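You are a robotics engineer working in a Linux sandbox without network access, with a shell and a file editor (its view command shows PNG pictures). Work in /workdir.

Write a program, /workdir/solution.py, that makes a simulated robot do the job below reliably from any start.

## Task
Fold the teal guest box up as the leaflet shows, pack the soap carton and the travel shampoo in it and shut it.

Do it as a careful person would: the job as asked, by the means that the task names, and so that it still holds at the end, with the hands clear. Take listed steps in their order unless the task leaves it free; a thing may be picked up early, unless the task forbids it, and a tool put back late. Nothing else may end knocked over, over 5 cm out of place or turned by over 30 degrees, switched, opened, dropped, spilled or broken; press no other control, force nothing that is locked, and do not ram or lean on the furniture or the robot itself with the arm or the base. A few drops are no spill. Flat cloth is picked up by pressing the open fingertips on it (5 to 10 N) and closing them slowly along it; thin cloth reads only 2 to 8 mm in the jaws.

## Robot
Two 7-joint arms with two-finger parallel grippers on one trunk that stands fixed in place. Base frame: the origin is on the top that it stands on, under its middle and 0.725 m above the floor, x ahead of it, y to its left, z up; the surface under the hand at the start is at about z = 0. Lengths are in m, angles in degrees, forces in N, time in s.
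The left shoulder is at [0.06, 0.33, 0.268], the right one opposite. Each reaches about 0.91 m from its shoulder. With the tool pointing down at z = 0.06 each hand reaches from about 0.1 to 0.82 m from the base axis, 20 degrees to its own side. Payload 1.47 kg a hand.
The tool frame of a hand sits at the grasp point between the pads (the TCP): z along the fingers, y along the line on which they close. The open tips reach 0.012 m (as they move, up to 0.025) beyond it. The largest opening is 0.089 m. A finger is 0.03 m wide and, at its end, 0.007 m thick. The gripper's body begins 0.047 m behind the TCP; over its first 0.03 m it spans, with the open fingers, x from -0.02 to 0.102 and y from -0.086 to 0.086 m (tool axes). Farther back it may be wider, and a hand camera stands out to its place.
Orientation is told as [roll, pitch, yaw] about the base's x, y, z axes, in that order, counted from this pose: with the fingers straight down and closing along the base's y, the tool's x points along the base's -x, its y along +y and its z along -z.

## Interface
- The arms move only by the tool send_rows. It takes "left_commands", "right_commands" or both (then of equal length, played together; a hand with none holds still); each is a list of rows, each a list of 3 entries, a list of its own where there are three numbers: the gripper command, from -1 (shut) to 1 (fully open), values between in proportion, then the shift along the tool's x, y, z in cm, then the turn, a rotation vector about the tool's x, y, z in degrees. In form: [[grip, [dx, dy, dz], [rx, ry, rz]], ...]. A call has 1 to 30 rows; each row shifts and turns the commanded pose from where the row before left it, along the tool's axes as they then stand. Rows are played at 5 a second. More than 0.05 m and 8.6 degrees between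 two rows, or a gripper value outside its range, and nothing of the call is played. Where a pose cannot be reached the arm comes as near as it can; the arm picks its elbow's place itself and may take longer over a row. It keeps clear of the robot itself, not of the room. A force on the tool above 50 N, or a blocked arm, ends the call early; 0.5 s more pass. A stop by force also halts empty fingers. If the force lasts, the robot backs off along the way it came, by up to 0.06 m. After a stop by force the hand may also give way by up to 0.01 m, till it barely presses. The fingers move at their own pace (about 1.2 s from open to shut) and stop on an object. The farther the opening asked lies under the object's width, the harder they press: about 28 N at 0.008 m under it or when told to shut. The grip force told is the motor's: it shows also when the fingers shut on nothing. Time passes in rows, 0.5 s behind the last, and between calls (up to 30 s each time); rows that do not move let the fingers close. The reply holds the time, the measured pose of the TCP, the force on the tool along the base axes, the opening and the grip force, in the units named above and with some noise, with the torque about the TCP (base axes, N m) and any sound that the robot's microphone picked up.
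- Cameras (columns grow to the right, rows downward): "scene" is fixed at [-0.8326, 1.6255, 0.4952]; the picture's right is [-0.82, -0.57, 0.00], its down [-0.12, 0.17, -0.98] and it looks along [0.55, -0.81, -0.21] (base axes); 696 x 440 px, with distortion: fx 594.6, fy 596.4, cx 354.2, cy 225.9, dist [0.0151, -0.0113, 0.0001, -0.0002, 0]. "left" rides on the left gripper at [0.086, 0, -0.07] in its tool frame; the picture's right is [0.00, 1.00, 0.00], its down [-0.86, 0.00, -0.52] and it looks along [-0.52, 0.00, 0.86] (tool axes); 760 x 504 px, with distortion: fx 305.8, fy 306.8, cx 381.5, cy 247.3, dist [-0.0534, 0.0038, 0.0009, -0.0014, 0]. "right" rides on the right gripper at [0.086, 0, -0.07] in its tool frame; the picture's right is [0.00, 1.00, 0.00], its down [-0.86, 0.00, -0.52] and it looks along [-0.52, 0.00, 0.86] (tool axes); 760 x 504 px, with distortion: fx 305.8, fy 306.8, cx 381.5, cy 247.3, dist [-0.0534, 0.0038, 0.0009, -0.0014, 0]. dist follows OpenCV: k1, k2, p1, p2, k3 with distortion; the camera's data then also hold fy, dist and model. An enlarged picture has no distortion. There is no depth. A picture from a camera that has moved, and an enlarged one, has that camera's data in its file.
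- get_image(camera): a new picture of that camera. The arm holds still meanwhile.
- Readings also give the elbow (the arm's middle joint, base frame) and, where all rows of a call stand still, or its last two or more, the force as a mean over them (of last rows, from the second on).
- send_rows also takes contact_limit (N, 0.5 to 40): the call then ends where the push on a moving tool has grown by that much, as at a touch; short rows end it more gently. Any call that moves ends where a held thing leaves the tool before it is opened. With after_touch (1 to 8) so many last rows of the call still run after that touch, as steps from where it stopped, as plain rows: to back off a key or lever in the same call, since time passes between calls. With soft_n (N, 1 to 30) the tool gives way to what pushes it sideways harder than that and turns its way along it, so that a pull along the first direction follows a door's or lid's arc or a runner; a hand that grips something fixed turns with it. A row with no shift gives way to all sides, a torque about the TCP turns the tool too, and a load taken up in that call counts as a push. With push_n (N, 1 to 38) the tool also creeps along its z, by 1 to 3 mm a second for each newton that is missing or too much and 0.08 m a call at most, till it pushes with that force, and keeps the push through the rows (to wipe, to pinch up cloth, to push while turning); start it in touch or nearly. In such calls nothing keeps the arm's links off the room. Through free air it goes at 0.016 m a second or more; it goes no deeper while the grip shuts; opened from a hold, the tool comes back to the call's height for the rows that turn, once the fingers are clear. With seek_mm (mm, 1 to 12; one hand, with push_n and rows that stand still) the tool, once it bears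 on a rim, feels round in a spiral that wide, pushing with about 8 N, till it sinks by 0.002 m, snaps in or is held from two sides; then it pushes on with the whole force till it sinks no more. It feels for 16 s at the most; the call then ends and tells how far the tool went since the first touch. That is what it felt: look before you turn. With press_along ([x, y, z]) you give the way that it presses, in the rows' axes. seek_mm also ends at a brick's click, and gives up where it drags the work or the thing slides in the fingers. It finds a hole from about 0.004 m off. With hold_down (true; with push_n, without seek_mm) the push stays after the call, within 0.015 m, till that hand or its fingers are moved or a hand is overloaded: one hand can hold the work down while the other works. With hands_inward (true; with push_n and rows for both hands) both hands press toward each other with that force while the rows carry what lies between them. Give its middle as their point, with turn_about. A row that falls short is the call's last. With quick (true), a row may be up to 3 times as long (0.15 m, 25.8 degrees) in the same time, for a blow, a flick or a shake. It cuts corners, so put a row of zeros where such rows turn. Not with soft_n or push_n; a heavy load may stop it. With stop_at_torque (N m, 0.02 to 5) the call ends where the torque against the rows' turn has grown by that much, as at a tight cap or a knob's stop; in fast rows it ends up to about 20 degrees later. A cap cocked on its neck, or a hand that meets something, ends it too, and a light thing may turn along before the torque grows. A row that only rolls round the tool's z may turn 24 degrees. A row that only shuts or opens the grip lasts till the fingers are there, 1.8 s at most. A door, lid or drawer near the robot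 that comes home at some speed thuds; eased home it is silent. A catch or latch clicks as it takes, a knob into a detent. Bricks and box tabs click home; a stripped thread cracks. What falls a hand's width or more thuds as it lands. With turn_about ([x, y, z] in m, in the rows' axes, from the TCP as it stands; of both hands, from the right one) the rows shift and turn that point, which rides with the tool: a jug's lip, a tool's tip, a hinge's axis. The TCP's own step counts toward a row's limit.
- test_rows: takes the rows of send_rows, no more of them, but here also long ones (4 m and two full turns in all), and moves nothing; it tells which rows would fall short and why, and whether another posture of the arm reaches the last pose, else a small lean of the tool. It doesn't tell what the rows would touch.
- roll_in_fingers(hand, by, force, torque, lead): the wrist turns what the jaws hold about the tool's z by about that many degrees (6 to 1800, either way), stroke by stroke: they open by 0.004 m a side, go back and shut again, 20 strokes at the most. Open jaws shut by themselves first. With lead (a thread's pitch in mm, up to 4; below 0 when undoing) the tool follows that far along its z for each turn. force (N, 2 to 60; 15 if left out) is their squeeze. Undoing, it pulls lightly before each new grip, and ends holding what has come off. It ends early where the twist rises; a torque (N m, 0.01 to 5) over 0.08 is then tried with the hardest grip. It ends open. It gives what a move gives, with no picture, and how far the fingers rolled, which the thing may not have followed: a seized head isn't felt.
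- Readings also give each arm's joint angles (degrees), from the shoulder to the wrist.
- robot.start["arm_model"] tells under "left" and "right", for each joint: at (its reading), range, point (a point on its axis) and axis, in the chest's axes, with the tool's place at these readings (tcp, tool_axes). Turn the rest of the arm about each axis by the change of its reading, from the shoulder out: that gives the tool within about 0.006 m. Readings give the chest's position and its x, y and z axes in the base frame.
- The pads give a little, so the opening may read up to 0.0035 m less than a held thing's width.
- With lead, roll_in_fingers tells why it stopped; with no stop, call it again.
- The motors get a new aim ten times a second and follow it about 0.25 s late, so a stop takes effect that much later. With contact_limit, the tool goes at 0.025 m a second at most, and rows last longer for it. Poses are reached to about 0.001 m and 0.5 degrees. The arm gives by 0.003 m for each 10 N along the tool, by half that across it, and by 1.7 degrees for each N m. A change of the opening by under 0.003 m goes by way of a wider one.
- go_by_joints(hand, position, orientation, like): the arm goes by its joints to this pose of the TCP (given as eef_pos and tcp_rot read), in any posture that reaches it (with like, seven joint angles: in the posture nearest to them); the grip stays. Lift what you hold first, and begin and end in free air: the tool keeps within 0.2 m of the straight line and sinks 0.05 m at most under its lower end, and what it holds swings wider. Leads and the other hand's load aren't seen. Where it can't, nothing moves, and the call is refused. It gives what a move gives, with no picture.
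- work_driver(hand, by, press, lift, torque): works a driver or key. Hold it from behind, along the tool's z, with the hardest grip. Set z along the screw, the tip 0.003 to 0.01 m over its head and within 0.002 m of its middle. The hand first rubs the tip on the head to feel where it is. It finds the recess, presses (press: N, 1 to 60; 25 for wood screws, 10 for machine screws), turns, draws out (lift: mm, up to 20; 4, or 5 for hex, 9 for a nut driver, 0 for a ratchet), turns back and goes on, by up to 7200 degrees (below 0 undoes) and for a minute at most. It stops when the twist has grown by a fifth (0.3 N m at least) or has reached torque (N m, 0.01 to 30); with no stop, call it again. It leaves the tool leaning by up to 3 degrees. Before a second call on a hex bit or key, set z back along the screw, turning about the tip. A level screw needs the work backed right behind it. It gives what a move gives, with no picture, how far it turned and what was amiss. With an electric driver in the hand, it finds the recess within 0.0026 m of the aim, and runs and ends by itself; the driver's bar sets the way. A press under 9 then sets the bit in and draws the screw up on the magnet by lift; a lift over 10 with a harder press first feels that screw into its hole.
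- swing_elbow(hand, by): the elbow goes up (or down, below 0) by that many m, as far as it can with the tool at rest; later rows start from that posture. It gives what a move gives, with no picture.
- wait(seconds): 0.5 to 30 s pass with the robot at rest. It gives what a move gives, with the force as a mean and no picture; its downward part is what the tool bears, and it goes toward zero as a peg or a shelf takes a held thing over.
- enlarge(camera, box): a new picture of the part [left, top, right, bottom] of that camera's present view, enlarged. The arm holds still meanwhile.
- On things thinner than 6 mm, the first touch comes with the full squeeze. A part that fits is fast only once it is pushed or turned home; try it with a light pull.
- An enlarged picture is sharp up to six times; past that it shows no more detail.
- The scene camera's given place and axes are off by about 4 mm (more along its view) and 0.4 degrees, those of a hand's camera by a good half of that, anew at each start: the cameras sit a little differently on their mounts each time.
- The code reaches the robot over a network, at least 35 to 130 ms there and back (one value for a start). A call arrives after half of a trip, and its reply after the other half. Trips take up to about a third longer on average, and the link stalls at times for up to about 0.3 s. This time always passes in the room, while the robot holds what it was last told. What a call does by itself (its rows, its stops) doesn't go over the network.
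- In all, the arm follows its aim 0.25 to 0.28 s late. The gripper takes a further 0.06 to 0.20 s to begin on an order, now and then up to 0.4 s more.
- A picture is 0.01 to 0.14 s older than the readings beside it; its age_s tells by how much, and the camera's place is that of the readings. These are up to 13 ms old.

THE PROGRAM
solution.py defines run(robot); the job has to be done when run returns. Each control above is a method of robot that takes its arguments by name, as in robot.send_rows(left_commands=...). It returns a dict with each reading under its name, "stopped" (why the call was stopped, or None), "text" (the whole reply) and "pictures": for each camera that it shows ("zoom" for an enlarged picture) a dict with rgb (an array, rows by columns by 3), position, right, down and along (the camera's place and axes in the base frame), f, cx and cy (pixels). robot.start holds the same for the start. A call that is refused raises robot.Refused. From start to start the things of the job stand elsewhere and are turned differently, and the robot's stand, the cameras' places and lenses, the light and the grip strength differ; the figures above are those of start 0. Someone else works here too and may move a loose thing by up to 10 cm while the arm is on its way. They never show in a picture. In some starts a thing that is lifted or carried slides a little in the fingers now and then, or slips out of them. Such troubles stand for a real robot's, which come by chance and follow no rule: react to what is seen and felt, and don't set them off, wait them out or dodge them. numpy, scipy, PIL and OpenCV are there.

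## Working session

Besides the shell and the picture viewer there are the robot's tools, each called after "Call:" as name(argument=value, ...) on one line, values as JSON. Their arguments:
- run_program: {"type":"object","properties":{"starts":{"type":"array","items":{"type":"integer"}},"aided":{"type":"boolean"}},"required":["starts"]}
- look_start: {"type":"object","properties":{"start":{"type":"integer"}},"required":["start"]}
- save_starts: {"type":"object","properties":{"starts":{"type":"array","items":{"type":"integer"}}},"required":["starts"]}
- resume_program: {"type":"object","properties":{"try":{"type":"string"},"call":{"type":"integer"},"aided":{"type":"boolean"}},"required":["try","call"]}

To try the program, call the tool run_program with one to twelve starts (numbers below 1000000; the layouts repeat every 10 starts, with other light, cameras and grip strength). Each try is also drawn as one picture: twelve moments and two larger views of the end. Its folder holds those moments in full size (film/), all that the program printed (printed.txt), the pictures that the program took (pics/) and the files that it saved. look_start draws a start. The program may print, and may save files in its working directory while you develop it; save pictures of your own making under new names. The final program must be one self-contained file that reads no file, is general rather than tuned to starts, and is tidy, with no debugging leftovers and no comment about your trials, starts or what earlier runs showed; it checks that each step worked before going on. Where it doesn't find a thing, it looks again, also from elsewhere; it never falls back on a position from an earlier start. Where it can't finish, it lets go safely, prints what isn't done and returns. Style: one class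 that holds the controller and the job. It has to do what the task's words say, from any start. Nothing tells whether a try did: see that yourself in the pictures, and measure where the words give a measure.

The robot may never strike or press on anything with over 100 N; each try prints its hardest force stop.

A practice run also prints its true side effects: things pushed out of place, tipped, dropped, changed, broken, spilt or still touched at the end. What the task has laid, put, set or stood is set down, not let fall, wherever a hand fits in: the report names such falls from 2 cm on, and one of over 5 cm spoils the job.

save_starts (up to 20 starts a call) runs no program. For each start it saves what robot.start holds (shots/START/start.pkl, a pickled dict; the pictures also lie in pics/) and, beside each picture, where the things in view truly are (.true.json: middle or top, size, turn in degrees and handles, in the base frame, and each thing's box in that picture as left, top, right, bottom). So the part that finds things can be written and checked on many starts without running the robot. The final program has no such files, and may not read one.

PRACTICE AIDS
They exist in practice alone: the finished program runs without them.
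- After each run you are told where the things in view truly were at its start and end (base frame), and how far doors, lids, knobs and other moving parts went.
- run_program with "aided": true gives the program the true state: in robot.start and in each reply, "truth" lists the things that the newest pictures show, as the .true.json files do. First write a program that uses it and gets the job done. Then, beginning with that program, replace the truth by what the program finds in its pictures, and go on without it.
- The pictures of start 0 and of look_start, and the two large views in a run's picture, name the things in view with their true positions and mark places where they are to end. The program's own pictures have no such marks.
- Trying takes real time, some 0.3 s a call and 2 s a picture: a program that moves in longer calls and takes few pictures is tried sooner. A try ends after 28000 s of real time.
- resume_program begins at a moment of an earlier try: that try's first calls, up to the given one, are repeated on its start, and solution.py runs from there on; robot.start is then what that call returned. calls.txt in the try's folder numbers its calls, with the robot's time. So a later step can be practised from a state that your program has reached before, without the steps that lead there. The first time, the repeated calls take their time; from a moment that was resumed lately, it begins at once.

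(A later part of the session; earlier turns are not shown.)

Call:
run_program(starts=[7,17,27,37,0,1,2,4,5,6,8,9], aided=true)

```text
start 7: the program ran to its end; ended at 407 s after 267 calls; force stops 0; side effects: guestbox left back ear is still touched; picture: runs/036_start7/film.png
truly, at the start (base frame, m): teal guest box middle [0.161, -0.031, 0.001], turned 97.0 degrees; soap carton middle [0.205, -0.251, 0.014], turned 101.0 degrees; teal guest box inside top [0.157, -0.031, 0.002], turned 97.0 degrees; travel shampoo middle [0.242, 0.413, 0.011], turned 156.0 degrees; teal guest box left front ear middle [0.26, -0.134, 0.001], turned to -0.0 degrees (shut 90.0, open 0.0); teal guest box right front ear middle [0.233, 0.093, 0.001], turned to -0.0 degrees (shut 90.0, open 0.0); teal guest box front wall middle [0.248, -0.021, 0.001], turned to 0.0 degrees (shut 90.0, open 0.0); teal guest box left wall top middle [0.178, -0.181, 0.001], turned to -0.0 degrees (shut 90.0, open 0.0); teal guest box left outer wall middle [0.175, -0.15, 0.001], turned to 0.0 degrees (shut 90.0, open 0.0); teal guest box left inner wall middle [0.182, -0.212, 0.001], turned to -0.0 degrees (shut 90.0, open 0.0); teal guest box right inner wall middle [0.14, 0.15, 0.001], turned to -0.0 degrees (shut 90.0, open 0.0); teal guest box right wall top middle [0.144, 0.119, 0.001], turned to -0.0 degrees (shut 90.0, open 0.0); teal guest box right outer wall middle [0.147, 0.088, 0.001], turned to -0.0 degrees (shut 90.0, open 0.0); teal guest box left back ear middle [0.089, -0.154, 0.001], turned to -0.0 degrees (shut 90.0, open 0.0)
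truly, at the end (base frame, m): teal guest box middle [0.29, 0.0, 0.001], turned 90.0 degrees; soap carton middle [0.289, -0.363, 0.012], turned 90.0 degrees; teal guest box inside top [0.286, 0.0, 0.002], turned 90.0 degrees; travel shampoo middle [0.242, 0.413, 0.011], turned 156.0 degrees; teal guest box left back ear middle [0.257, -0.088, 0.029], turned to 90.2 degrees (shut 90.0, open 0.0); teal guest box right front ear middle [0.327, 0.091, 0.032], turned to 85.5 degrees (shut 90.0, open 0.0); teal guest box right back ear middle [0.257, 0.089, 0.029], turned to 89.5 degrees (shut 90.0, open 0.0); teal guest box right outer wall middle [0.29, 0.12, 0.006], turned to 9.0 degrees (shut 90.0, open 0.0); teal guest box left outer wall middle [0.29, -0.118, 0.011], turned to 19.8 degrees (shut 90.0, open 0.0); teal guest box left front ear middle [0.327, -0.089, 0.032], turned to 87.0 degrees (shut 90.0, open 0.0); teal guest box right wall top middle [0.29, 0.151, 0.01], turned to -1.6 degrees (shut 90.0, open 0.0); teal guest box left wall top middle [0.29, -0.147, 0.022], turned to 1.2 degrees (shut 90.0, open 0.0); teal guest box left inner wall middle [0.29, -0.163, 0.048], turned to 40.5 degrees (shut 90.0, open 0.0); teal guest box right inner wall middle [0.29, 0.178, 0.024], turned to 20.7 degrees (shut 90.0, open 0.0); teal guest box left lid wing middle [0.191, -0.104, 0.103], turned to 0.3 degrees (shut 90.0, open 0.0); teal guest box back wall middle [0.231, 0.0, 0.03], turned to 88.5 degrees (shut 90.0, open 0.0)
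truly, parts that move: teal guest box left front ear turns from 90 (shut) to 0 (open) degrees: -0 at the start, -50.8 to 171 on the way, 87 at the end; teal guest box right front ear turns from 90 (shut) to 0 (open) degrees: -0 at the start, -50.8 to 166.7 on the way, 85.5 at the end; teal guest box front wall turns from 90 (shut) to 0 (open) degrees: 0 at the start, 0 to 157.2 on the way, 82 at the end; teal guest box left wall top turns from 90 (shut) to 0 (open) degrees: -0 at the start, -0 to 14.3 on the way, 1.2 at the end; teal guest box left outer wall turns from 90 (shut) to 0 (open) degrees: 0 at the start, 0 to 24.9 on the way, 19.8 at the end; teal guest box left inner wall turns from 90 (shut) to 0 (open) degrees: -0 at the start, -0 to 79.7 on the way, 40.5 at the end; teal guest box right inner wall turns from 90 (shut) to 0 (open) degrees: -0 at the start, -0 to 76.1 on the way, 20.7 at the end; teal guest box right wall top turns from 90 (shut) to 0 (open) degrees: -0 at the start, -6.1 to 12.3 on the way, -1.6 at the end
   <test right [ 0.194 -0.192  0.08 ] right hand would fall   at its end (1 is at the shoulder); short by 0.078 m and 78.0 degrees; another posture of the arm reaches the last pose)
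   <test right [ 0.201 -0.231  0.01 ] right hand would fall  he arm would meet the robot's body; short by 0.129 m and 95.0 degrees; another posture of the arm reaches the last pose)
NO LOCK
FAILED set up and lock the walls 267 GiveUp('no lock')

start 17: the program ran to its end; ended at 422 s after 275 calls; force stops 3, the hardest at 50 N; side effects: guestbox left back ear is still touched; picture: runs/036_start17/film.png
truly, at the start (base frame, m): teal guest box middle [0.161, -0.031, 0.001], turned 97.0 degrees; soap carton middle [0.205, -0.251, 0.014], turned 101.0 degrees; teal guest box inside top [0.157, -0.031, 0.002], turned 97.0 degrees; travel shampoo middle [0.242, 0.413, 0.011], turned 156.0 degrees; teal guest box left front ear middle [0.26, -0.134, 0.001], turned to -0.0 degrees (shut 90.0, open 0.0); teal guest box front wall middle [0.248, -0.021, 0.001], turned to 0.0 degrees (shut 90.0, open 0.0); teal guest box left outer wall middle [0.175, -0.15, 0.001], turned to 0.0 degrees (shut 90.0, open 0.0); teal guest box left wall top middle [0.178, -0.181, 0.001], turned to -0.0 degrees (shut 90.0, open 0.0); teal guest box left inner wall middle [0.182, -0.212, 0.001], turned to -0.0 degrees (shut 90.0, open 0.0); teal guest box right front ear middle [0.233, 0.093, 0.001], turned to -0.0 degrees (shut 90.0, open 0.0); teal guest box right inner wall middle [0.14, 0.15, 0.001], turned to -0.0 degrees (shut 90.0, open 0.0); teal guest box left back ear middle [0.089, -0.154, 0.001], turned to -0.0 degrees (shut 90.0, open 0.0); teal guest box right wall top middle [0.144, 0.119, 0.001], turned to -0.0 degrees (shut 90.0, open 0.0); teal guest box right outer wall middle [0.147, 0.088, 0.001], turned to -0.0 degrees (shut 90.0, open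 0.0); teal guest box back wall middle [0.074, -0.041, 0.001], turned to -0.0 degrees (shut 90.0, open 0.0)
truly, at the end (base frame, m): teal guest box middle [0.288, -0.003, 0.001], turned 90.0 degrees; soap carton middle [0.29, -0.364, 0.012], turned 90.0 degrees; teal guest box inside top [0.284, -0.003, 0.002], turned 90.0 degrees; travel shampoo middle [0.242, 0.413, 0.011], turned 156.0 degrees; teal guest box left back ear middle [0.254, -0.091, 0.029], turned to 90.4 degrees (shut 90.0, open 0.0); teal guest box right back ear middle [0.255, 0.086, 0.029], turned to 89.0 degrees (shut 90.0, open 0.0); teal guest box right front ear middle [0.326, 0.087, 0.032], turned to 86.1 degrees (shut 90.0, open 0.0); teal guest box right outer wall middle [0.288, 0.117, 0.006], turned to 9.2 degrees (shut 90.0, open 0.0); teal guest box left outer wall middle [0.288, -0.121, 0.01], turned to 18.0 degrees (shut 90.0, open 0.0); teal guest box left front ear middle [0.326, -0.093, 0.032], turned to 86.6 degrees (shut 90.0, open 0.0); teal guest box right wall top middle [0.289, 0.148, 0.011], turned to -1.5 degrees (shut 90.0, open 0.0); teal guest box left wall top middle [0.288, -0.15, 0.021], turned to 55.5 degrees (shut 90.0, open 0.0); teal guest box left inner wall middle [0.288, -0.158, 0.051], turned to 1.4 degrees (shut 90.0, open 0.0); teal guest box right inner wall middle [0.289, 0.175, 0.025], turned to 22.3 degrees (shut 90.0, open 0.0); teal guest box left lid wing middle [0.186, -0.107, 0.102], turned to 0.4 degrees (shut 90.0, open 0.0); teal guest box back wall middle [0.229, -0.003, 0.03], turned to 87.7 degrees (shut 90.0, open 0.0)
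truly, parts that move: teal guest box left front ear turns from 90 (shut) to 0 (open) degrees: -0 at the start, -49.5 to 170.9 on the way, 86.6 at the end; teal guest box front wall turns from 90 (shut) to 0 (open) degrees: 0 at the start, 0 to 156.9 on the way, 80.7 at the end; teal guest box left outer wall turns from 90 (shut) to 0 (open) degrees: 0 at the start, -0.1 to 22.7 on the way, 18 at the end; teal guest box left wall top turns from 90 (shut) to 0 (open) degrees: -0 at the start, -0 to 67.2 on the way, 55.5 at the end; teal guest box left inner wall turns from 90 (shut) to 0 (open) degrees: -0 at the start, -0 to 76.3 on the way, 1.4 at the end; teal guest box right front ear turns from 90 (shut) to 0 (open) degrees: -0 at the start, -49.5 to 167.8 on the way, 86.1 at the end; teal guest box right inner wall turns from 90 (shut) to 0 (open) degrees: -0 at the start, -0 to 76.3 on the way, 22.3 at the end; teal guest box left back ear turns from 90 (shut) to 0 (open) degrees: -0 at the start, -0 to 163.2 on the way, 90.4 at the end
   <test right [ 0.194 -0.192  0.08 ] right hand would fall   at its end (1 is at the shoulder); short by 0.078 m and 78.0 degrees; another posture of the arm reaches the last pose)
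   <test right [ 0.201 -0.231  0.01 ] right hand would fall  the arm would meet the robot's body; short by 0.13 m and 95.0 degrees; another posture of the arm reaches the last pose)
[28 52s] hold_down<fold_flap<once r p=[ 0.152 -0.051  0.002] 0.2, 0.0, 1.3] w=0.0 j=[  4 -16  76 163  37  27 136] row 3 (right hand): the force on the tool passed its limit at 50 N 
[29 54s] hold_down<fold_flap<once r p=[ 0.152 -0.051  0.002] .4, -0.9, 1.2] w=0.0 j=[  4 -16  76 162  37  27 136] row 3 (right hand): the force on the tool passed its limit at 50 N 
[30 54s] hold_down<fold_flap<once r p=[ 0.153 -0.049  0.002] .4, -0.5, 2.4] w=0.0 j=[  3 -16  76 162  36  27 136] row 3 (right hand): the force on the tool passed its limit at 50 N 
NO LOCK
FAILED set up and lock the walls 275 GiveUp('no lock')

start 27: the program ran to its end; ended at 381 s after 246 calls; force stops 1, the hardest at 50 N; side effects: guestbox left back ear is still touched; picture: runs/036_start27/film.png
truly, at the start (base frame, m): teal guest box middle [0.161, -0.031, 0.001], turned 97.0 degrees; soap carton middle [0.205, -0.251, 0.014], turned 101.0 degrees; teal guest box inside top [0.157, -0.031, 0.002], turned 97.0 degrees; travel shampoo middle [0.242, 0.413, 0.011], turned 156.0 degrees; teal guest box left front ear middle [0.26, -0.134, 0.001], turned to -0.0 degrees (shut 90.0, open 0.0); teal guest box right front ear middle [0.233, 0.093, 0.001], turned to -0.0 degrees (shut 90.0, open 0.0); teal guest box front wall middle [0.248, -0.021, 0.001], turned to 0.0 degrees (shut 90.0, open 0.0); teal guest box left wall top middle [0.178, -0.181, 0.001], turned to -0.0 degrees (shut 90.0, open 0.0); teal guest box left outer wall middle [0.175, -0.15, 0.001], turned to 0.0 degrees (shut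 90.0, open 0.0); teal guest box left inner wall middle [0.182, -0.212, 0.001], turned to -0.0 degrees (shut 90.0, open 0.0); teal guest box right wall top middle [0.144, 0.119, 0.001], turned to -0.0 degrees (shut 90.0, open 0.0); teal guest box right outer wall middle [0.147, 0.088, 0.001], turned to -0.0 degrees (shut 90.0, open 0.0); teal guest box right inner wall middle [0.14, 0.15, 0.001], turned to -0.0 degrees (shut 90.0, open 0.0); teal guest box left back ear middle [0.089, -0.154, 0.001], turned to -0.0 degrees (shut 90.0, open 0.0); teal guest box right back ear middle [0.063, 0.073, 0.001], turned to -0.0 degrees (shut 90.0, open 0.0)
truly, at the end (base frame, m): teal guest box middle [0.291, 0.001, 0.001], turned 90.0 degrees; soap carton middle [0.289, -0.365, 0.012], turned 90.0 degrees; teal guest box inside top [0.287, 0.001, 0.002], turned 90.0 degrees; travel shampoo middle [0.242, 0.413, 0.011], turned 156.0 degrees; teal guest box left back ear middle [0.257, -0.087, 0.029], turned to 90.4 degrees (shut 90.0, open 0.0); teal guest box right back ear middle [0.258, 0.089, 0.029], turned to 90.3 degrees (shut 90.0, open 0.0); teal guest box right front ear middle [0.329, 0.091, 0.032], turned to 86.4 degrees (shut 90.0, open 0.0); teal guest box right outer wall middle [0.292, 0.12, 0.006], turned to 8.9 degrees (shut 90.0, open 0.0); teal guest box left outer wall middle [0.29, -0.118, 0.011], turned to 18.8 degrees (shut 90.0, open 0.0); teal guest box left front ear middle [0.328, -0.089, 0.032], turned to 86.7 degrees (shut 90.0, open 0.0); teal guest box right wall top middle [0.292, 0.151, 0.011], turned to -0.2 degrees (shut 90.0, open 0.0); teal guest box left wall top middle [0.29, -0.147, 0.021], turned to 1.2 degrees (shut 90.0, open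 0.0); teal guest box left inner wall middle [0.29, -0.164, 0.046], turned to 40.5 degrees (shut 90.0, open 0.0); teal guest box right inner wall middle [0.292, 0.178, 0.025], turned to 21.9 degrees (shut 90.0, open 0.0); teal guest box left lid wing middle [0.191, -0.103, 0.104], turned to 0.3 degrees (shut 90.0, open 0.0); teal guest box back wall middle [0.232, 0.001, 0.031], turned to 88.7 degrees (shut 90.0, open 0.0)
truly, parts that move: teal guest box left front ear turns from 90 (shut) to 0 (open) degrees: -0 at the start, -60 to 169.8 on the way, 86.7 at the end; teal guest box right front ear turns from 90 (shut) to 0 (open) degrees: -0 at the start, -60 to 169.1 on the way, 86.4 at the end; teal guest box front wall turns from 90 (shut) to 0 (open) degrees: 0 at the start, 0 to 159.5 on the way, 82 at the end; teal guest box left wall top turns from 90 (shut) to 0 (open) degrees: -0 at the start, -0 to 12.9 on the way, 1.2 at the end; teal guest box left outer wall turns from 90 (shut) to 0 (open) degrees: 0 at the start, -0.1 to 22.9 on the way, 18.8 at the end; teal guest box left inner wall turns from 90 (shut) to 0 (open) degrees: -0 at the start, -0 to 79.3 on the way, 40.5 at the end; teal guest box right wall top turns from 90 (shut) to 0 (open) degrees: -0 at the start, -6.1 to 12.5 on the way, -0.2 at the end; teal guest box right outer wall turns from 90 (shut) to 0 (open) degrees: -0 at the start, -0 to 23.3 on the way, 8.9 at the end
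   <test right [ 0.194 -0.192  0.08 ] right hand would fall   at its end (1 is at the shoulder); short by 0.078 m and 78.0 degrees; another posture of the arm reaches the last pose)
   <test right [ 0.201 -0.231  0.01 ] right hand would fall  the arm would meet the robot's body; short by 0.13 m and 95.0 degrees; another posture of the arm reaches the last pose)
[29 52s] hold_down<fold_flap<once r p=[ 0.152 -0.051  0.002] .1, -1.4, 2.4] w=0.0 j=[  6 -15  73 163  34  26 138] row 3 (right hand): the force on the tool passed its limit at 50 N 
NO LOCK
FAILED set up and lock the walls 246 GiveUp('no lock')

start 37: the program ran to its end; ended at 408 s after 248 calls; force stops 2, the hardest at 50 N; side effects: guestbox left back ear is still touched; guestbox right inner is still touched; guestbox right side is still touched; picture: runs/036_start37/film.png
truly, at the start (base frame, m): teal guest box middle [0.161, -0.031, 0.001], turned 97.0 degrees; soap carton middle [0.205, -0.251, 0.014], turned 101.0 degrees; teal guest box inside top [0.157, -0.031, 0.002], turned 97.0 degrees; travel shampoo middle [0.242, 0.413, 0.011], turned 156.0 degrees; teal guest box left front ear middle [0.26, -0.134, 0.001], turned to -0.0 degrees (shut 90.0, open 0.0); teal guest box front wall middle [0.248, -0.021, 0.001], turned to 0.0 degrees (shut 90.0, open 0.0); teal guest box left inner wall middle [0.182, -0.212, 0.001], turned to -0.0 degrees (shut 90.0, open 0.0); teal guest box left wall top middle [0.178, -0.181, 0.001], turned to -0.0 degrees (shut 90.0, open 0.0); teal guest box left outer wall middle [0.175, -0.15, 0.001], turned to 0.0 degrees (shut 90.0, open 0.0); teal guest box right front ear middle [0.233, 0.093, 0.001], turned to -0.0 degrees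 (shut 90.0, open 0.0); teal guest box right inner wall middle [0.14, 0.15, 0.001], turned to -0.0 degrees (shut 90.0, open 0.0); teal guest box left back ear middle [0.089, -0.154, 0.001], turned to -0.0 degrees (shut 90.0, open 0.0); teal guest box right outer wall middle [0.147, 0.088, 0.001], turned to -0.0 degrees (shut 90.0, open 0.0)
truly, at the end (base frame, m): teal guest box middle [0.294, -0.01, 0.001], turned 88.0 degrees; soap carton middle [0.29, -0.363, 0.012], turned 90.0 degrees; teal guest box inside top [0.29, -0.01, 0.002], turned 88.0 degrees; travel shampoo middle [0.242, 0.413, 0.011], turned 156.0 degrees; teal guest box right outer wall middle [0.297, 0.081, 0.03], turned to 90.5 degrees (shut 90.0, open 0.0); teal guest box right inner wall middle [0.297, 0.073, 0.032], turned to 98.4 degrees (shut 90.0, open 0.0); teal guest box right wall top middle [0.297, 0.078, 0.06], turned to 75.3 degrees (shut 90.0, open 0.0); teal guest box left back ear middle [0.257, -0.095, 0.029], turned to 93.0 degrees (shut 90.0, open 0.0); teal guest box right front ear middle [0.333, 0.077, 0.031], turned to 90.9 degrees (shut 90.0, open 0.0); teal guest box left outer wall middle [0.288, -0.128, 0.01], turned to 19.1 degrees (shut 90.0, open 0.0); teal guest box left front ear middle [0.325, -0.1, 0.031], turned to 88.9 degrees (shut 90.0, open 0.0); teal guest box left wall top middle [0.287, -0.158, 0.021], turned to 1.2 degrees (shut 90.0, open 0.0); teal guest box left inner wall middle [0.287, -0.17, 0.048], turned to 48.6 degrees (shut 90.0, open 0.0); teal guest box left lid wing middle [0.19, -0.11, 0.103], turned to 0.3 degrees (shut 90.0, open 0.0); teal guest box back wall middle [0.235, -0.007, 0.03], turned to 88.9 degrees (shut 90.0, open 0.0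); teal guest box front wall middle [0.355, -0.012, 0.029], turned to 83.9 degrees (shut 90.0, open 0.0)
truly, parts that move: teal guest box left front ear turns from 90 (shut) to 0 (open) degrees: -0 at the start, -61.5 to 167.9 on the way, 88.9 at the end; teal guest box front wall turns from 90 (shut) to 0 (open) degrees: 0 at the start, 0 to 160.2 on the way, 83.9 at the end; teal guest box left inner wall turns from 90 (shut) to 0 (open) degrees: -0 at the start, -0 to 97.3 on the way, 48.6 at the end; teal guest box left wall top turns from 90 (shut) to 0 (open) degrees: -0 at the start, -0 to 12.4 on the way, 1.2 at the end; teal guest box left outer wall turns from 90 (shut) to 0 (open) degrees: 0 at the start, -0.1 to 23.2 on the way, 19.1 at the end; teal guest box right front ear turns from 90 (shut) to 0 (open) degrees: -0 at the start, -61.5 to 170.2 on the way, 90.9 at the end; teal guest box right inner wall turns from 90 (shut) to 0 (open) degrees: -0 at the start, -0 to 98.4 on the way, 98.4 at the end; teal guest box left back ear turns from 90 (shut) to 0 (open) degrees: -0 at the start, -0 to 163.9 on the way, 93 at the end
   <test right [ 0.194 -0.192  0.08 ] right hand would fall   at its end (1 is at the shoulder); short by 0.078 m and 78.0 degrees; another posture of the arm reaches the last pose)
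   <test right [ 0.201 -0.231  0.01 ] right hand would fall  the arm would meet the robot's body; short by 0.13 m and 95.0 degrees; another posture of the arm reaches the last pose)
[30 52s] hold_down<fold_flap<once r p=[ 0.151 -0.051  0.002] .0, -0.4, 0.6] w=0.0 j=[ 17 -10  60 164  24  23 146] row 3 (right hand): the force on the tool passed its limit at 50 N 
[31 53s] hold_down<fold_flap<once r p=[ 0.151 -0.051  0.002] .2, -0.8, 1.7] w=0.0 j=[ 17 -10  61 164  23  23 146] row 2 (right hand): the force on the tool passed its limit at 50 N 
NO LOCK
FAILED set up and lock the walls 248 GiveUp('no lock')

start 0: the program ran to its end; ended at 543 s after 354 calls; force stops 2, the hardest at 50 N; side effects: guestbox left back ear is still touched; picture: runs/036_start0/film.png
truly, at the start (base frame, m): teal guest box middle [0.079, 0.174, 0.001], turned -95.0 degrees; soap carton middle [0.087, 0.579, 0.012], turned -83.0 degrees; teal guest box inside top [0.083, 0.173, 0.002], turned -95.0 degrees; travel shampoo middle [0.196, -0.111, 0.011], turned 179.0 degrees; leaflet middle [0.484, 0.3, 0.133], turned -74.0 degrees; teal guest box tuck flap middle [0.335, 0.153, 0.001], turned to -0.0 degrees (shut 90.0, open 0.0); teal guest box right lid wing middle [0.246, 0.056, 0.001], turned to 0.0 degrees (shut 90.0, open 0.0); teal guest box lid middle [0.252, 0.16, 0.001], turned to -0.0 degrees (shut 90.0, open 0.0); teal guest box left lid wing middle [0.262, 0.264, 0.001], turned to 0.0 degrees (shut 90.0, open 0.0); teal guest box right back ear middle [0.155, 0.053, 0.001], turned to 0.0 degrees (shut 90.0, open 0.0); teal guest box back wall middle [0.166, 0.167, 0.001], turned to -0.0 degrees (shut 90.0, open 0.0); teal guest box left back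 ear middle [0.173, 0.281, 0.001], turned to 0.0 degrees (shut 90.0, open 0.0)
truly, at the end (base frame, m): teal guest box middle [0.29, 0.026, 0.001], turned 90.0 degrees; soap carton middle [0.087, 0.579, 0.012], turned -83.0 degrees; teal guest box inside top [0.286, 0.026, 0.002], turned 90.0 degrees; travel shampoo middle [0.29, -0.347, 0.011], turned 90.0 degrees; teal guest box left back ear middle [0.257, -0.062, 0.029], turned to 90.2 degrees (shut 90.0, open 0.0); teal guest box right front ear middle [0.327, 0.115, 0.032], turned to 87.6 degrees (shut 90.0, open 0.0); teal guest box right back ear middle [0.257, 0.117, 0.029], turned to 83.9 degrees (shut 90.0, open 0.0); teal guest box right outer wall middle [0.29, 0.146, 0.006], turned to 9.0 degrees (shut 90.0, open 0.0); teal guest box left outer wall middle [0.29, -0.093, 0.01], turned to 18.1 degrees (shut 90.0, open 0.0); teal guest box left front ear middle [0.327, -0.064, 0.032], turned to 85.7 degrees (shut 90.0, open 0.0); teal guest box right wall top middle [0.29, 0.176, 0.011], turned to -1.6 degrees (shut 90.0, open 0.0); teal guest box left wall top middle [0.29, -0.122, 0.02], turned to 1.2 degrees (shut 90.0, open 0.0); teal guest box left inner wall middle [0.29, -0.139, 0.046], turned to 40.7 degrees (shut 90.0, open 0.0); teal guest box right inner wall middle [0.29, 0.204, 0.025], turned to 21.3 degrees (shut 90.0, open 0.0); teal guest box left lid wing middle [0.192, -0.078, 0.104], turned to 0.8 degrees (shut 90.0, open 0.0); teal guest box back wall middle [0.231, 0.026, 0.031], turned to 88.9 degrees (shut 90.0, open 0.0)
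truly, parts that move: teal guest box tuck flap turns from 90 (shut) to 0 (open) degrees: -0 at the start, -0 to 0.1 on the way, 0.1 at the end; teal guest box right lid wing turns from 90 (shut) to 0 (open) degrees: 0 at the start, 0 to 0.8 on the way, 0.6 at the end; teal guest box lid turns from 90 (shut) to 0 (open) degrees: -0 at the start, -49.2 to 0.3 on the way, -48.8 at the end; teal guest box left lid wing turns from 90 (shut) to 0 (open) degrees: 0 at the start, 0 to 1.1 on the way, 0.8 at the end; teal guest box right back ear turns from 90 (shut) to 0 (open) degrees: 0 at the start, 0 to 159.3 on the way, 83.9 at the end; teal guest box back wall turns from 90 (shut) to 0 (open) degrees: -0 at the start, -0.3 to 89.1 on the way, 88.9 at the end; teal guest box left back ear turns from 90 (shut) to 0 (open) degrees: 0 at the start, 0 to 160.4 on the way, 90.2 at the end; teal guest box right inner wall turns from 90 (shut) to 0 (open) degrees: 0 at the start, 0 to 80.4 on the way, 21.3 at the end
   <test right [ 0.196 -0.111  0.091] right hand would fall  7 at its end (1 is at the shoulder); short by 0.003 m and 2.0 degrees; another posture of the arm reaches the last pose)
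   <test right [ 0.196 -0.111  0.011] right hand would fall  he arm would meet the robot's body; short by 0.044 m and 19.0 degrees; another posture of the arm reaches the last pose)
[37 56s] drag<raise_a_handle<repeat l p=[0.219 0.159 0.002]  .6, -0.3, 1.5] w=88.7 j=[ 19 -16  38 175  30  20  73] row 4 (left hand): the force on the tool passed its limit at 50 N 
[60 90s] press_against<lever<fold_flap r p=[ 0.143 -0.057 -0 0.5, 0.1, 2.0] w=0.0 j=[  7 -19  77 164  43  28 138] row 3 (right hand): the force on the tool passed its limit at 50 N 
NO LOCK
FAILED set up and lock the walls 354 GiveUp('no lock')

start 1: the program ran to its end; ended at 443 s after 281 calls; force stops 0; side effects: guestbox left back ear is still touched; picture: runs/036_start1/film.png
truly, at the start (base frame, m): teal guest box middle [0.199, 0.208, 0.001], turned 73.0 degrees; soap carton middle [0.16, -0.071, 0.012], turned 161.0 degrees; teal guest box inside top [0.195, 0.209, 0.002], turned 73.0 degrees; travel shampoo middle [0.102, 0.669, 0.011], turned 112.0 degrees; teal guest box front wall middle [0.282, 0.182, 0.001], turned to 0.0 degrees (shut 90.0, open 0.0); teal guest box left front ear middle [0.246, 0.074, 0.001], turned to -0.0 degrees (shut 90.0, open 0.0); teal guest box right front ear middle [0.315, 0.292, 0.001], turned to -0.0 degrees (shut 90.0, open 0.0); teal guest box left outer wall middle [0.163, 0.094, 0.001], turned to -0.0 degrees (shut 90.0, open 0.0); teal guest box left wall top middle [0.153, 0.064, 0.001], turned to 0.0 degrees (shut 90.0, open 0.0); teal guest box left inner wall middle [0.144, 0.034, 0.001], turned to 0.0 degrees (shut 90.0, open 0.0); teal guest box right outer wall middle [0.234, 0.323, 0.001], turned to -0.0 degrees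 (shut 90.0, open 0.0); teal guest box right wall top middle [0.244, 0.353, 0.001], turned to 0.0 degrees (shut 90.0, open 0.0)
truly, at the end (base frame, m): teal guest box middle [0.292, 0.023, 0.001], turned 88.0 degrees; soap carton middle [0.182, 0.526, 0.012], turned -90.0 degrees; teal guest box inside top [0.288, 0.024, 0.002], turned 88.0 degrees; teal guest box left back ear middle [0.256, -0.063, 0.029], turned to 92.2 degrees (shut 90.0, open 0.0); teal guest box right back ear middle [0.262, 0.115, 0.029], turned to 86.5 degrees (shut 90.0, open 0.0); teal guest box right front ear middle [0.331, 0.112, 0.031], turned to 86.0 degrees (shut 90.0, open 0.0); teal guest box right outer wall middle [0.296, 0.143, 0.006], turned to 9.2 degrees (shut 90.0, open 0.0); teal guest box left outer wall middle [0.287, -0.095, 0.011], turned to 19.3 degrees (shut 90.0, open 0.0); teal guest box left front ear middle [0.325, -0.068, 0.031], turned to 86.9 degrees (shut 90.0, open 0.0); teal guest box right wall top middle [0.297, 0.174, 0.011], turned to 8.1 degrees (shut 90.0, open 0.0); teal guest box right inner wall middle [0.297, 0.181, 0.04], turned to 61.7 degrees (shut 90.0, open 0.0); teal guest box left wall top middle [0.287, -0.124, 0.021], turned to 1.2 degrees (shut 90.0, open 0.0); teal guest box left inner wall middle [0.286, -0.137, 0.049], turned to 46.9 degrees (shut 90.0, open 0.0); teal guest box back wall middle [0.233, 0.026, 0.031], turned to 89.0 degrees (shut 90.0, open 0.0); teal guest box left lid wing middle [0.189, -0.077, 0.103], turned to 0.3 degrees (shut 90.0, open 0.0); teal guest box front wall middle [0.354, 0.021, 0.029], turned to 83.1 degrees (shut 90.0, open 0.0)
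truly, parts that move: teal guest box front wall turns from 90 (shut) to 0 (open) degrees: 0 at the start, 0 to 161.1 on the way, 83.1 at the end; teal guest box left front ear turns from 90 (shut) to 0 (open) degrees: -0 at the start, -67.2 to 169.1 on the way, 86.9 at the end; teal guest box right front ear turns from 90 (shut) to 0 (open) degrees: -0 at the start, -67.2 to 167.8 on the way, 86 at the end; teal guest box left outer wall turns from 90 (shut) to 0 (open) degrees: -0 at the start, -0 to 23.2 on the way, 19.3 at the end; teal guest box left wall top turns from 90 (shut) to 0 (open) degrees: 0 at the start, 0 to 12.1 on the way, 1.2 at the end; teal guest box left inner wall turns from 90 (shut) to 0 (open) degrees: 0 at the start, 0 to 94.2 on the way, 46.9 at the end; teal guest box right outer wall turns from 90 (shut) to 0 (open) degrees: -0 at the start, -0.1 to 25.2 on the way, 9.2 at the end; teal guest box right wall top turns from 90 (shut) to 0 (open) degrees: 0 at the start, -0.1 to 19.1 on the way, 8.1 at the end
   <test right [ 0.16  -0.071  0.091] right hand would fall   at its end (1 is at the shoulder); short by 0.039 m and 23.0 degrees; another posture of the arm reaches the last pose)
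   <test right [ 0.16  -0.071  0.011] right hand would fall   at its end (1 is at the shoulder); short by 0.061 m and 27.0 degrees; another posture of the arm reaches the last pose)
   <test left [ 0.16  -0.071  0.091] left hand would fall sh he arm would meet the robot's body; short by 0.041 m and 11.0 degrees; another posture of the arm reaches the last pose)
   <test left [ 0.16  -0.071  0.011] left hand would fall sh he arm would meet the robot's body; short by 0.042 m and 10.0 degrees; another posture of the arm reaches the last pose)
NO LOCK
FAILED set up and lock the walls 281 GiveUp('no lock')

start 2: the program ran to its end; ended at 421 s after 266 calls; force stops 0; side effects: guestbox left back ear is still touched; guestbox right inner is still touched; picture: runs/036_start2/film.png
truly, at the start (base frame, m): teal guest box middle [0.145, 0.098, 0.001], turned 108.0 degrees; soap carton middle [0.165, -0.169, 0.012], turned -92.0 degrees; teal guest box inside top [0.141, 0.097, 0.002], turned 108.0 degrees; travel shampoo middle [0.163, 0.458, 0.011], turned -7.0 degrees; teal guest box left front ear middle [0.262, 0.016, 0.001], turned to -0.0 degrees (shut 90.0, open 0.0); teal guest box front wall middle [0.227, 0.125, 0.001], turned to 0.0 degrees (shut 90.0, open 0.0); teal guest box left outer wall middle [0.182, -0.016, 0.001], turned to -0.0 degrees (shut 90.0, open 0.0); teal guest box left wall top middle [0.191, -0.046, 0.001], turned to -0.0 degrees (shut 90.0, open 0.0); teal guest box left inner wall middle [0.201, -0.075, 0.001], turned to 0.0 degrees (shut 90.0, open 0.0); teal guest box right front ear middle [0.191, 0.233, 0.001], turned to -0.0 degrees (shut 90.0, open 0.0); teal guest box right outer wall middle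 [0.107, 0.212, 0.001], turned to -0.0 degrees (shut 90.0, open 0.0); teal guest box left back ear middle [0.098, -0.037, 0.001], turned to 0.0 degrees (shut 90.0, open 0.0)
truly, at the end (base frame, m): teal guest box middle [0.294, 0.023, 0.001], turned 88.0 degrees; soap carton middle [0.289, -0.345, 0.012], turned 90.0 degrees; teal guest box inside top [0.29, 0.023, 0.002], turned 88.0 degrees; travel shampoo middle [0.163, 0.458, 0.011], turned -7.0 degrees; teal guest box left back ear middle [0.257, -0.062, 0.03], turned to 92.7 degrees (shut 90.0, open 0.0); teal guest box right back ear middle [0.265, 0.114, 0.03], turned to 86.6 degrees (shut 90.0, open 0.0); teal guest box right inner wall middle [0.299, 0.145, 0.009], turned to 113.2 degrees (shut 90.0, open 0.0); teal guest box right outer wall middle [0.299, 0.143, 0.005], turned to 6.4 degrees (shut 90.0, open 0.0); teal guest box right front ear middle [0.335, 0.111, 0.032], turned to 87.4 degrees (shut 90.0, open 0.0); teal guest box left outer wall middle [0.289, -0.095, 0.011], turned to 19.6 degrees (shut 90.0, open 0.0); teal guest box left front ear middle [0.327, -0.069, 0.032], turned to 86.0 degrees (shut 90.0, open 0.0); teal guest box right wall top middle [0.3, 0.172, 0.01], turned to 67.0 degrees (shut 90.0, open 0.0); teal guest box left wall top middle [0.288, -0.124, 0.022], turned to 1.2 degrees (shut 90.0, open 0.0); teal guest box left inner wall middle [0.287, -0.139, 0.048], turned to 43.8 degrees (shut 90.0, open 0.0); teal guest box back wall middle [0.235, 0.026, 0.031], turned to 88.6 degrees (shut 90.0, open 0.0); teal guest box left lid wing middle [0.191, -0.077, 0.105], turned to 0.4 degrees (shut 90.0, open 0.0)
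truly, parts that move: teal guest box left front ear turns from 90 (shut) to 0 (open) degrees: -0 at the start, -53.7 to 167.6 on the way, 86 at the end; teal guest box front wall turns from 90 (shut) to 0 (open) degrees: 0 at the start, 0 to 157.8 on the way, 82.2 at the end; teal guest box left outer wall turns from 90 (shut) to 0 (open) degrees: -0 at the start, -0 to 23 on the way, 19.6 at the end; teal guest box left wall top turns from 90 (shut) to 0 (open) degrees: -0 at the start, -0 to 14.1 on the way, 1.2 at the end; teal guest box left inner wall turns from 90 (shut) to 0 (open) degrees: 0 at the start, 0 to 79.8 on the way, 43.8 at the end; teal guest box right front ear turns from 90 (shut) to 0 (open) degrees: -0 at the start, -53.7 to 169.7 on the way, 87.4 at the end; teal guest box right outer wall turns from 90 (shut) to 0 (open) degrees: -0 at the start, -0.1 to 22.8 on the way, 6.4 at the end; teal guest box left back ear turns from 90 (shut) to 0 (open) degrees: 0 at the start, 0 to 160.4 on the way, 92.7 at the end
NO LOCK
FAILED set up and lock the walls 266 GiveUp('no lock')

start 4: the program ran to its end; ended at 497 s after 336 calls; force stops 5, the hardest at 52 N; side effects: guestbox left back ear is still touched; guestbox right inner is still touched; picture: runs/036_start4/film.png
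truly, at the start (base frame, m): teal guest box middle [0.18, 0.03, 0.001], turned 27.0 degrees; soap carton middle [0.208, 0.438, 0.012], turned -126.0 degrees; teal guest box inside top [0.178, 0.033, 0.002], turned 27.0 degrees; teal guest box right front ear middle [0.32, 0.004, 0.001], turned to -0.0 degrees (shut 90.0, open 0.0); teal guest box right inner wall middle [0.342, 0.111, 0.001], turned to 0.0 degrees (shut 90.0, open 0.0); teal guest box right wall top middle [0.315, 0.098, 0.001], turned to 0.0 degrees (shut 90.0, open 0.0); teal guest box right outer wall middle [0.287, 0.084, 0.001], turned to -0.0 degrees (shut 90.0, open 0.0); teal guest box front wall middle [0.219, -0.048, 0.001], turned to 0.0 degrees (shut 90.0, open 0.0); teal guest box right back ear middle [0.243, 0.158, 0.001], turned to 0.0 degrees (shut 90.0, open 0.0); leaflet middle [0.454, 0.299, 0.133], turned -80.0 degrees; teal guest box left front ear middle [0.116, -0.098, 0.001], turned to -0.0 degrees (shut 90.0, open 0.0); teal guest box back wall middle [0.14, 0.108, 0.001], turned to -0.0 degrees (shut 90.0, open 0.0)
truly, at the end (base frame, m): teal guest box middle [0.291, 0.019, 0.001], turned 88.0 degrees; soap carton middle [0.208, 0.438, 0.012], turned -126.0 degrees; teal guest box inside top [0.287, 0.019, 0.002], turned 88.0 degrees; travel shampoo middle [0.289, -0.363, 0.011], turned -90.0 degrees; teal guest box left back ear middle [0.255, -0.068, 0.029], turned to 92.3 degrees (shut 90.0, open 0.0); teal guest box right back ear middle [0.26, 0.11, 0.029], turned to 85.7 degrees (shut 90.0, open 0.0); teal guest box right front ear middle [0.33, 0.107, 0.032], turned to 87.0 degrees (shut 90.0, open 0.0); teal guest box right outer wall middle [0.294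, 0.138, 0.002], turned to 1.6 degrees (shut 90.0, open 0.0); teal guest box right inner wall middle [0.294, 0.143, 0.004], turned to 155.6 degrees (shut 90.0, open 0.0); teal guest box left outer wall middle [0.287, -0.1, 0.01], turned to 18.7 degrees (shut 90.0, open 0.0); teal guest box left front ear middle [0.325, -0.072, 0.032], turned to 86.8 degrees (shut 90.0, open 0.0); teal guest box right wall top middle [0.295, 0.169, 0.004], turned to 23.6 degrees (shut 90.0, open 0.0); teal guest box left wall top middle [0.286, -0.13, 0.021], turned to 1.2 degrees (shut 90.0, open 0.0); teal guest box left inner wall middle [0.286, -0.146, 0.046], turned to 40.9 degrees (shut 90.0, open 0.0); teal guest box back wall middle [0.232, 0.02, 0.03], turned to 89.0 degrees (shut 90.0, open 0.0); teal guest box left lid wing middle [0.188, -0.083, 0.103], turned to 0.5 degrees (shut 90.0, open 0.0)
truly, parts that move: teal guest box right front ear turns from 90 (shut) to 0 (open) degrees: -0 at the start, -22.6 to 168.5 on the way, 87 at the end; teal guest box right inner wall turns from 90 (shut) to 0 (open) degrees: 0 at the start, 0 to 155.8 on the way, 155.6 at the end; teal guest box right wall top turns from 90 (shut) to 0 (open) degrees: 0 at the start, -0.4 to 23.6 on the way, 23.6 at the end; teal guest box right outer wall turns from 90 (shut) to 0 (open) degrees: -0 at the start, -0.1 to 23.9 on the way, 1.6 at the end; teal guest box front wall turns from 90 (shut) to 0 (open) degrees: 0 at the start, 0 to 153.4 on the way, 80.7 at the end; teal guest box right back ear turns from 90 (shut) to 0 (open) degrees: 0 at the start, 0 to 162.1 on the way, 85.7 at the end; teal guest box left front ear turns from 90 (shut) to 0 (open) degrees: -0 at the start, -22.6 to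 169.1 on the way, 86.8 at the end; teal guest box back wall turns from 90 (shut) to 0 (open) degrees: -0 at the start, -0.1 to 89.1 on the way, 89 at the end
th the tool turned by [-10.0, -9.0, -7.0] degrees about the base axes)
   <test left [ 0.156 -0.221  0.072] left hand would fall sh posture reaches the last pose from here; it does with the tool turned by [-3.0, -15.0, 0.0] degrees about the base axes)
   <test left [ 0.002 -0.191  0.064] left hand would fall sh he arm would meet the robot's body; short by 0.53 m and 120.0 degrees; another posture of the arm reaches the last pose)
   <test left [ 0.064 -0.203  0.015] left hand would fall sh posture reaches the last pose from here; it does with the tool turned by [-9.0, 2.0, -12.0] degrees about the base axes)
   <test left [ 0.166 -0.223  0.064] left hand would fall sh  posture reaches the last pose from here; it does with the tool turned by [-9.0, 2.0, 12.0] degrees about the base axes)
   <test left [ 0.002 -0.191  0.064] left hand would fall sh he arm would meet the robot's body; short by 0.437 m and 31.0 degrees; another posture of the arm reaches the last pose)
   <test left [ 0.064 -0.203  0.015] left hand would fall sh posture reaches the last pose from here; it does with the tool turned by [-3.0, -15.0, 0.0] degrees about the base axes)
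   <test left [ 0.104 -0.211  0.015] left hand would fall sh  posture reaches the last pose from here; it does with the tool turned by [-9.0, 2.0, 12.0] degrees about the base axes)
[53 50s] rise<travel<travel r p=[ 0.134 -0.217  0.103] b=[-1 , approached as far as the arm can: row 2 (row 2: the arm would meet the robot's body; short by 0.018 m and 0.0 degrees)
[68 76s] touch_down<hold_down<fold_flap l p=[0.156 0.12  0.0 0.3, -0.7, 1.4] w=0.0 j=[ 38 -21  39 175  33  25 134] row 4 (left hand): the force on the tool passed its limit at 50 N 
[145 203s] hold_down<fold_flap<once r p=[ 0.21  -0.033  0.00 .8, -1.5, 5.6] w=0.1 j=[-16   3  77 157  -8  23 159] row 5 (right hand): the force on the tool passed its limit at 52 N 
[149 210s] press_against<lever<fold_flap l p=[0.21  0.188 0. .5, -0.6, 0.7] w=0.0 j=[ 26 -22  20 177  24  30 113] row 1 (right hand): the force on the tool passed its limit at 52 N 
[209 301s] hold_down<fold_flap<once r p=[0.29  0.029 0.002]  .2, 0.4, -0.6] w=0.1 j=[ 10  21  46 137 -29  32 168] row 3 (right hand): the force on the tool passed its limit at 50 N 
[316 473s] roll_side<set_up_walls l p=[0.298 0.151 0.049] b= .2, 2.8, 12.2] w=85.2 j=[ 31 -17   4 169  30  23   6] row 6 (left hand): the force on the tool passed its limit at 50 N 
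NO LOCK
FAILED set up and lock the walls 336 GiveUp('no lock')

start 5: the program ran to its end; ended at 512 s after 332 calls; force stops 0; side effects: guestbox right back ear is still touched; picture: runs/036_start5/film.png
truly, at the start (base frame, m): teal guest box middle [0.153, -0.119, 0.001], turned -97.0 degrees; soap carton middle [0.199, -0.556, 0.012], turned -81.0 degrees; teal guest box inside top [0.157, -0.12, 0.002], turned -97.0 degrees; travel shampoo middle [0.109, 0.173, 0.011], turned 95.0 degrees; teal guest box left lid wing middle [0.341, -0.039, 0.001], turned to 0.0 degrees (shut 90.0, open 0.0); teal guest box tuck flap middle [0.408, -0.153, 0.001], turned to -0.0 degrees (shut 90.0, open 0.0); teal guest box lid middle [0.325, -0.142, 0.001], turned to -0.0 degrees (shut 90.0, open 0.0); teal guest box left back ear middle [0.253, -0.017, 0.001], turned to 0.0 degrees (shut 90.0, open 0.0); teal guest box back wall middle [0.24, -0.131, 0.001], turned to -0.0 degrees (shut 90.0, open 0.0); teal guest box left outer wall middle [0.168, 0.0, 0.001], turned to -0.0 degrees (shut 90.0, open 0.0); teal guest box left wall top middle [0.172, 0.031, 0.001], turned to 0.0 degrees (shut 90.0, open 0.0); teal guest box right lid wing middle [0.314, -0.246, 0.001], turned to 0.0 degrees (shut 90.0, open 0.0); teal guest box left inner wall middle [0.176, 0.061, 0.001], turned to 0.0 degrees (shut 90.0, open 0.0); teal guest box right back ear middle [0.223, -0.244, 0.001], turned to 0.0 degrees (shut 90.0, open 0.0); teal guest box left front ear middle [0.082, 0.005, 0.001], turned to -0.0 degrees (shut 90.0, open 0.0); teal guest box right outer wall middle [0.137, -0.238, 0.001], turned to -0.0 degrees (shut 90.0, open 0.0)
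truly, at the end (base frame, m): teal guest box middle [0.286, -0.026, 0.002], turned 90.0 degrees; soap carton middle [0.199, -0.556, 0.012], turned -81.0 degrees; teal guest box inside top [0.282, -0.026, 0.003], turned 90.0 degrees; travel shampoo middle [0.29, -0.345, 0.011], turned 90.0 degrees; teal guest box right back ear middle [0.253, 0.062, 0.03], turned to 89.8 degrees (shut 90.0, open 0.0); teal guest box left front ear middle [0.323, -0.116, 0.032], turned to 87.3 degrees (shut 90.0, open 0.0); teal guest box left back ear middle [0.252, -0.115, 0.03], turned to 89.3 degrees (shut 90.0, open 0.0); teal guest box left outer wall middle [0.285, -0.146, 0.006], turned to 8.5 degrees (shut 90.0, open 0.0); teal guest box right outer wall middle [0.286, 0.092, 0.011], turned to 19.5 degrees (shut 90.0, open 0.0); teal guest box right front ear middle [0.324, 0.064, 0.032], turned to 86.4 degrees (shut 90.0, open 0.0); teal guest box left wall top middle [0.285, -0.177, 0.011], turned to -1.5 degrees (shut 90.0, open 0.0); teal guest box right wall top middle [0.286, 0.121, 0.022], turned to 1.2 degrees (shut 90.0, open 0.0); teal guest box right inner wall middle [0.287, 0.138, 0.047], turned to 39.4 degrees (shut 90.0, open 0.0); teal guest box left inner wall middle [0.285, -0.204, 0.025], turned to 22.6 degrees (shut 90.0, open 0.0); teal guest box right lid wing middle [0.185, 0.078, 0.103], turned to 1.1 degrees (shut 90.0, open 0.0); teal guest box back wall middle [0.227, -0.026, 0.032], turned to 88.6 degrees (shut 90.0, open 0.0)
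truly, parts that move: teal guest box left lid wing turns from 90 (shut) to 0 (open) degrees: 0 at the start, 0 to 0.4 on the way, 0.3 at the end; teal guest box tuck flap turns from 90 (shut) to 0 (open) degrees: -0 at the start, -0 to -0 on the way, 0 at the end; teal guest box lid turns from 90 (shut) to 0 (open) degrees: -0 at the start, -49.6 to 0.3 on the way, -49.2 at the end; teal guest box left back ear turns from 90 (shut) to 0 (open) degrees: 0 at the start, 0 to 165.5 on the way, 89.3 at the end; teal guest box back wall turns from 90 (shut) to 0 (open) degrees: -0 at the start, -0.6 to 89.3 on the way, 88.6 at the end; teal guest box left outer wall turns from 90 (shut) to 0 (open) degrees: -0 at the start, -0.3 to 24.2 on the way, 8.5 at the end; teal guest box left wall top turns from 90 (shut) to 0 (open) degrees: 0 at the start, -6.2 to 12.7 on the way, -1.5 at the end; teal guest box right lid wing turns from 90 (shut) to 0 (open) degrees: 0 at the start, 0 to 1.2 on the way, 1.1 at the end
   <test right [0.109 0.173 0.091] right hand would fall sho  posture reaches the last pose from here; it does with the tool turned by [-1.0, 15.0, 0.0] degrees about the base axes)
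Trying again: the right arm finds no way.
   <test right [0.109 0.173 0.091] right hand would fall sho  posture reaches the last pose from here; it does with the tool turned by [-1.0, 15.0, 0.0] degrees about the base axes)
NO LOCK
FAILED set up and lock the walls 332 GiveUp('no lock')

start 6: the program ran to its end; ended at 440 s after 304 calls; force stops 6, the hardest at 56 N; side effects: guestbox back is still touched; picture: runs/036_start6/film.png
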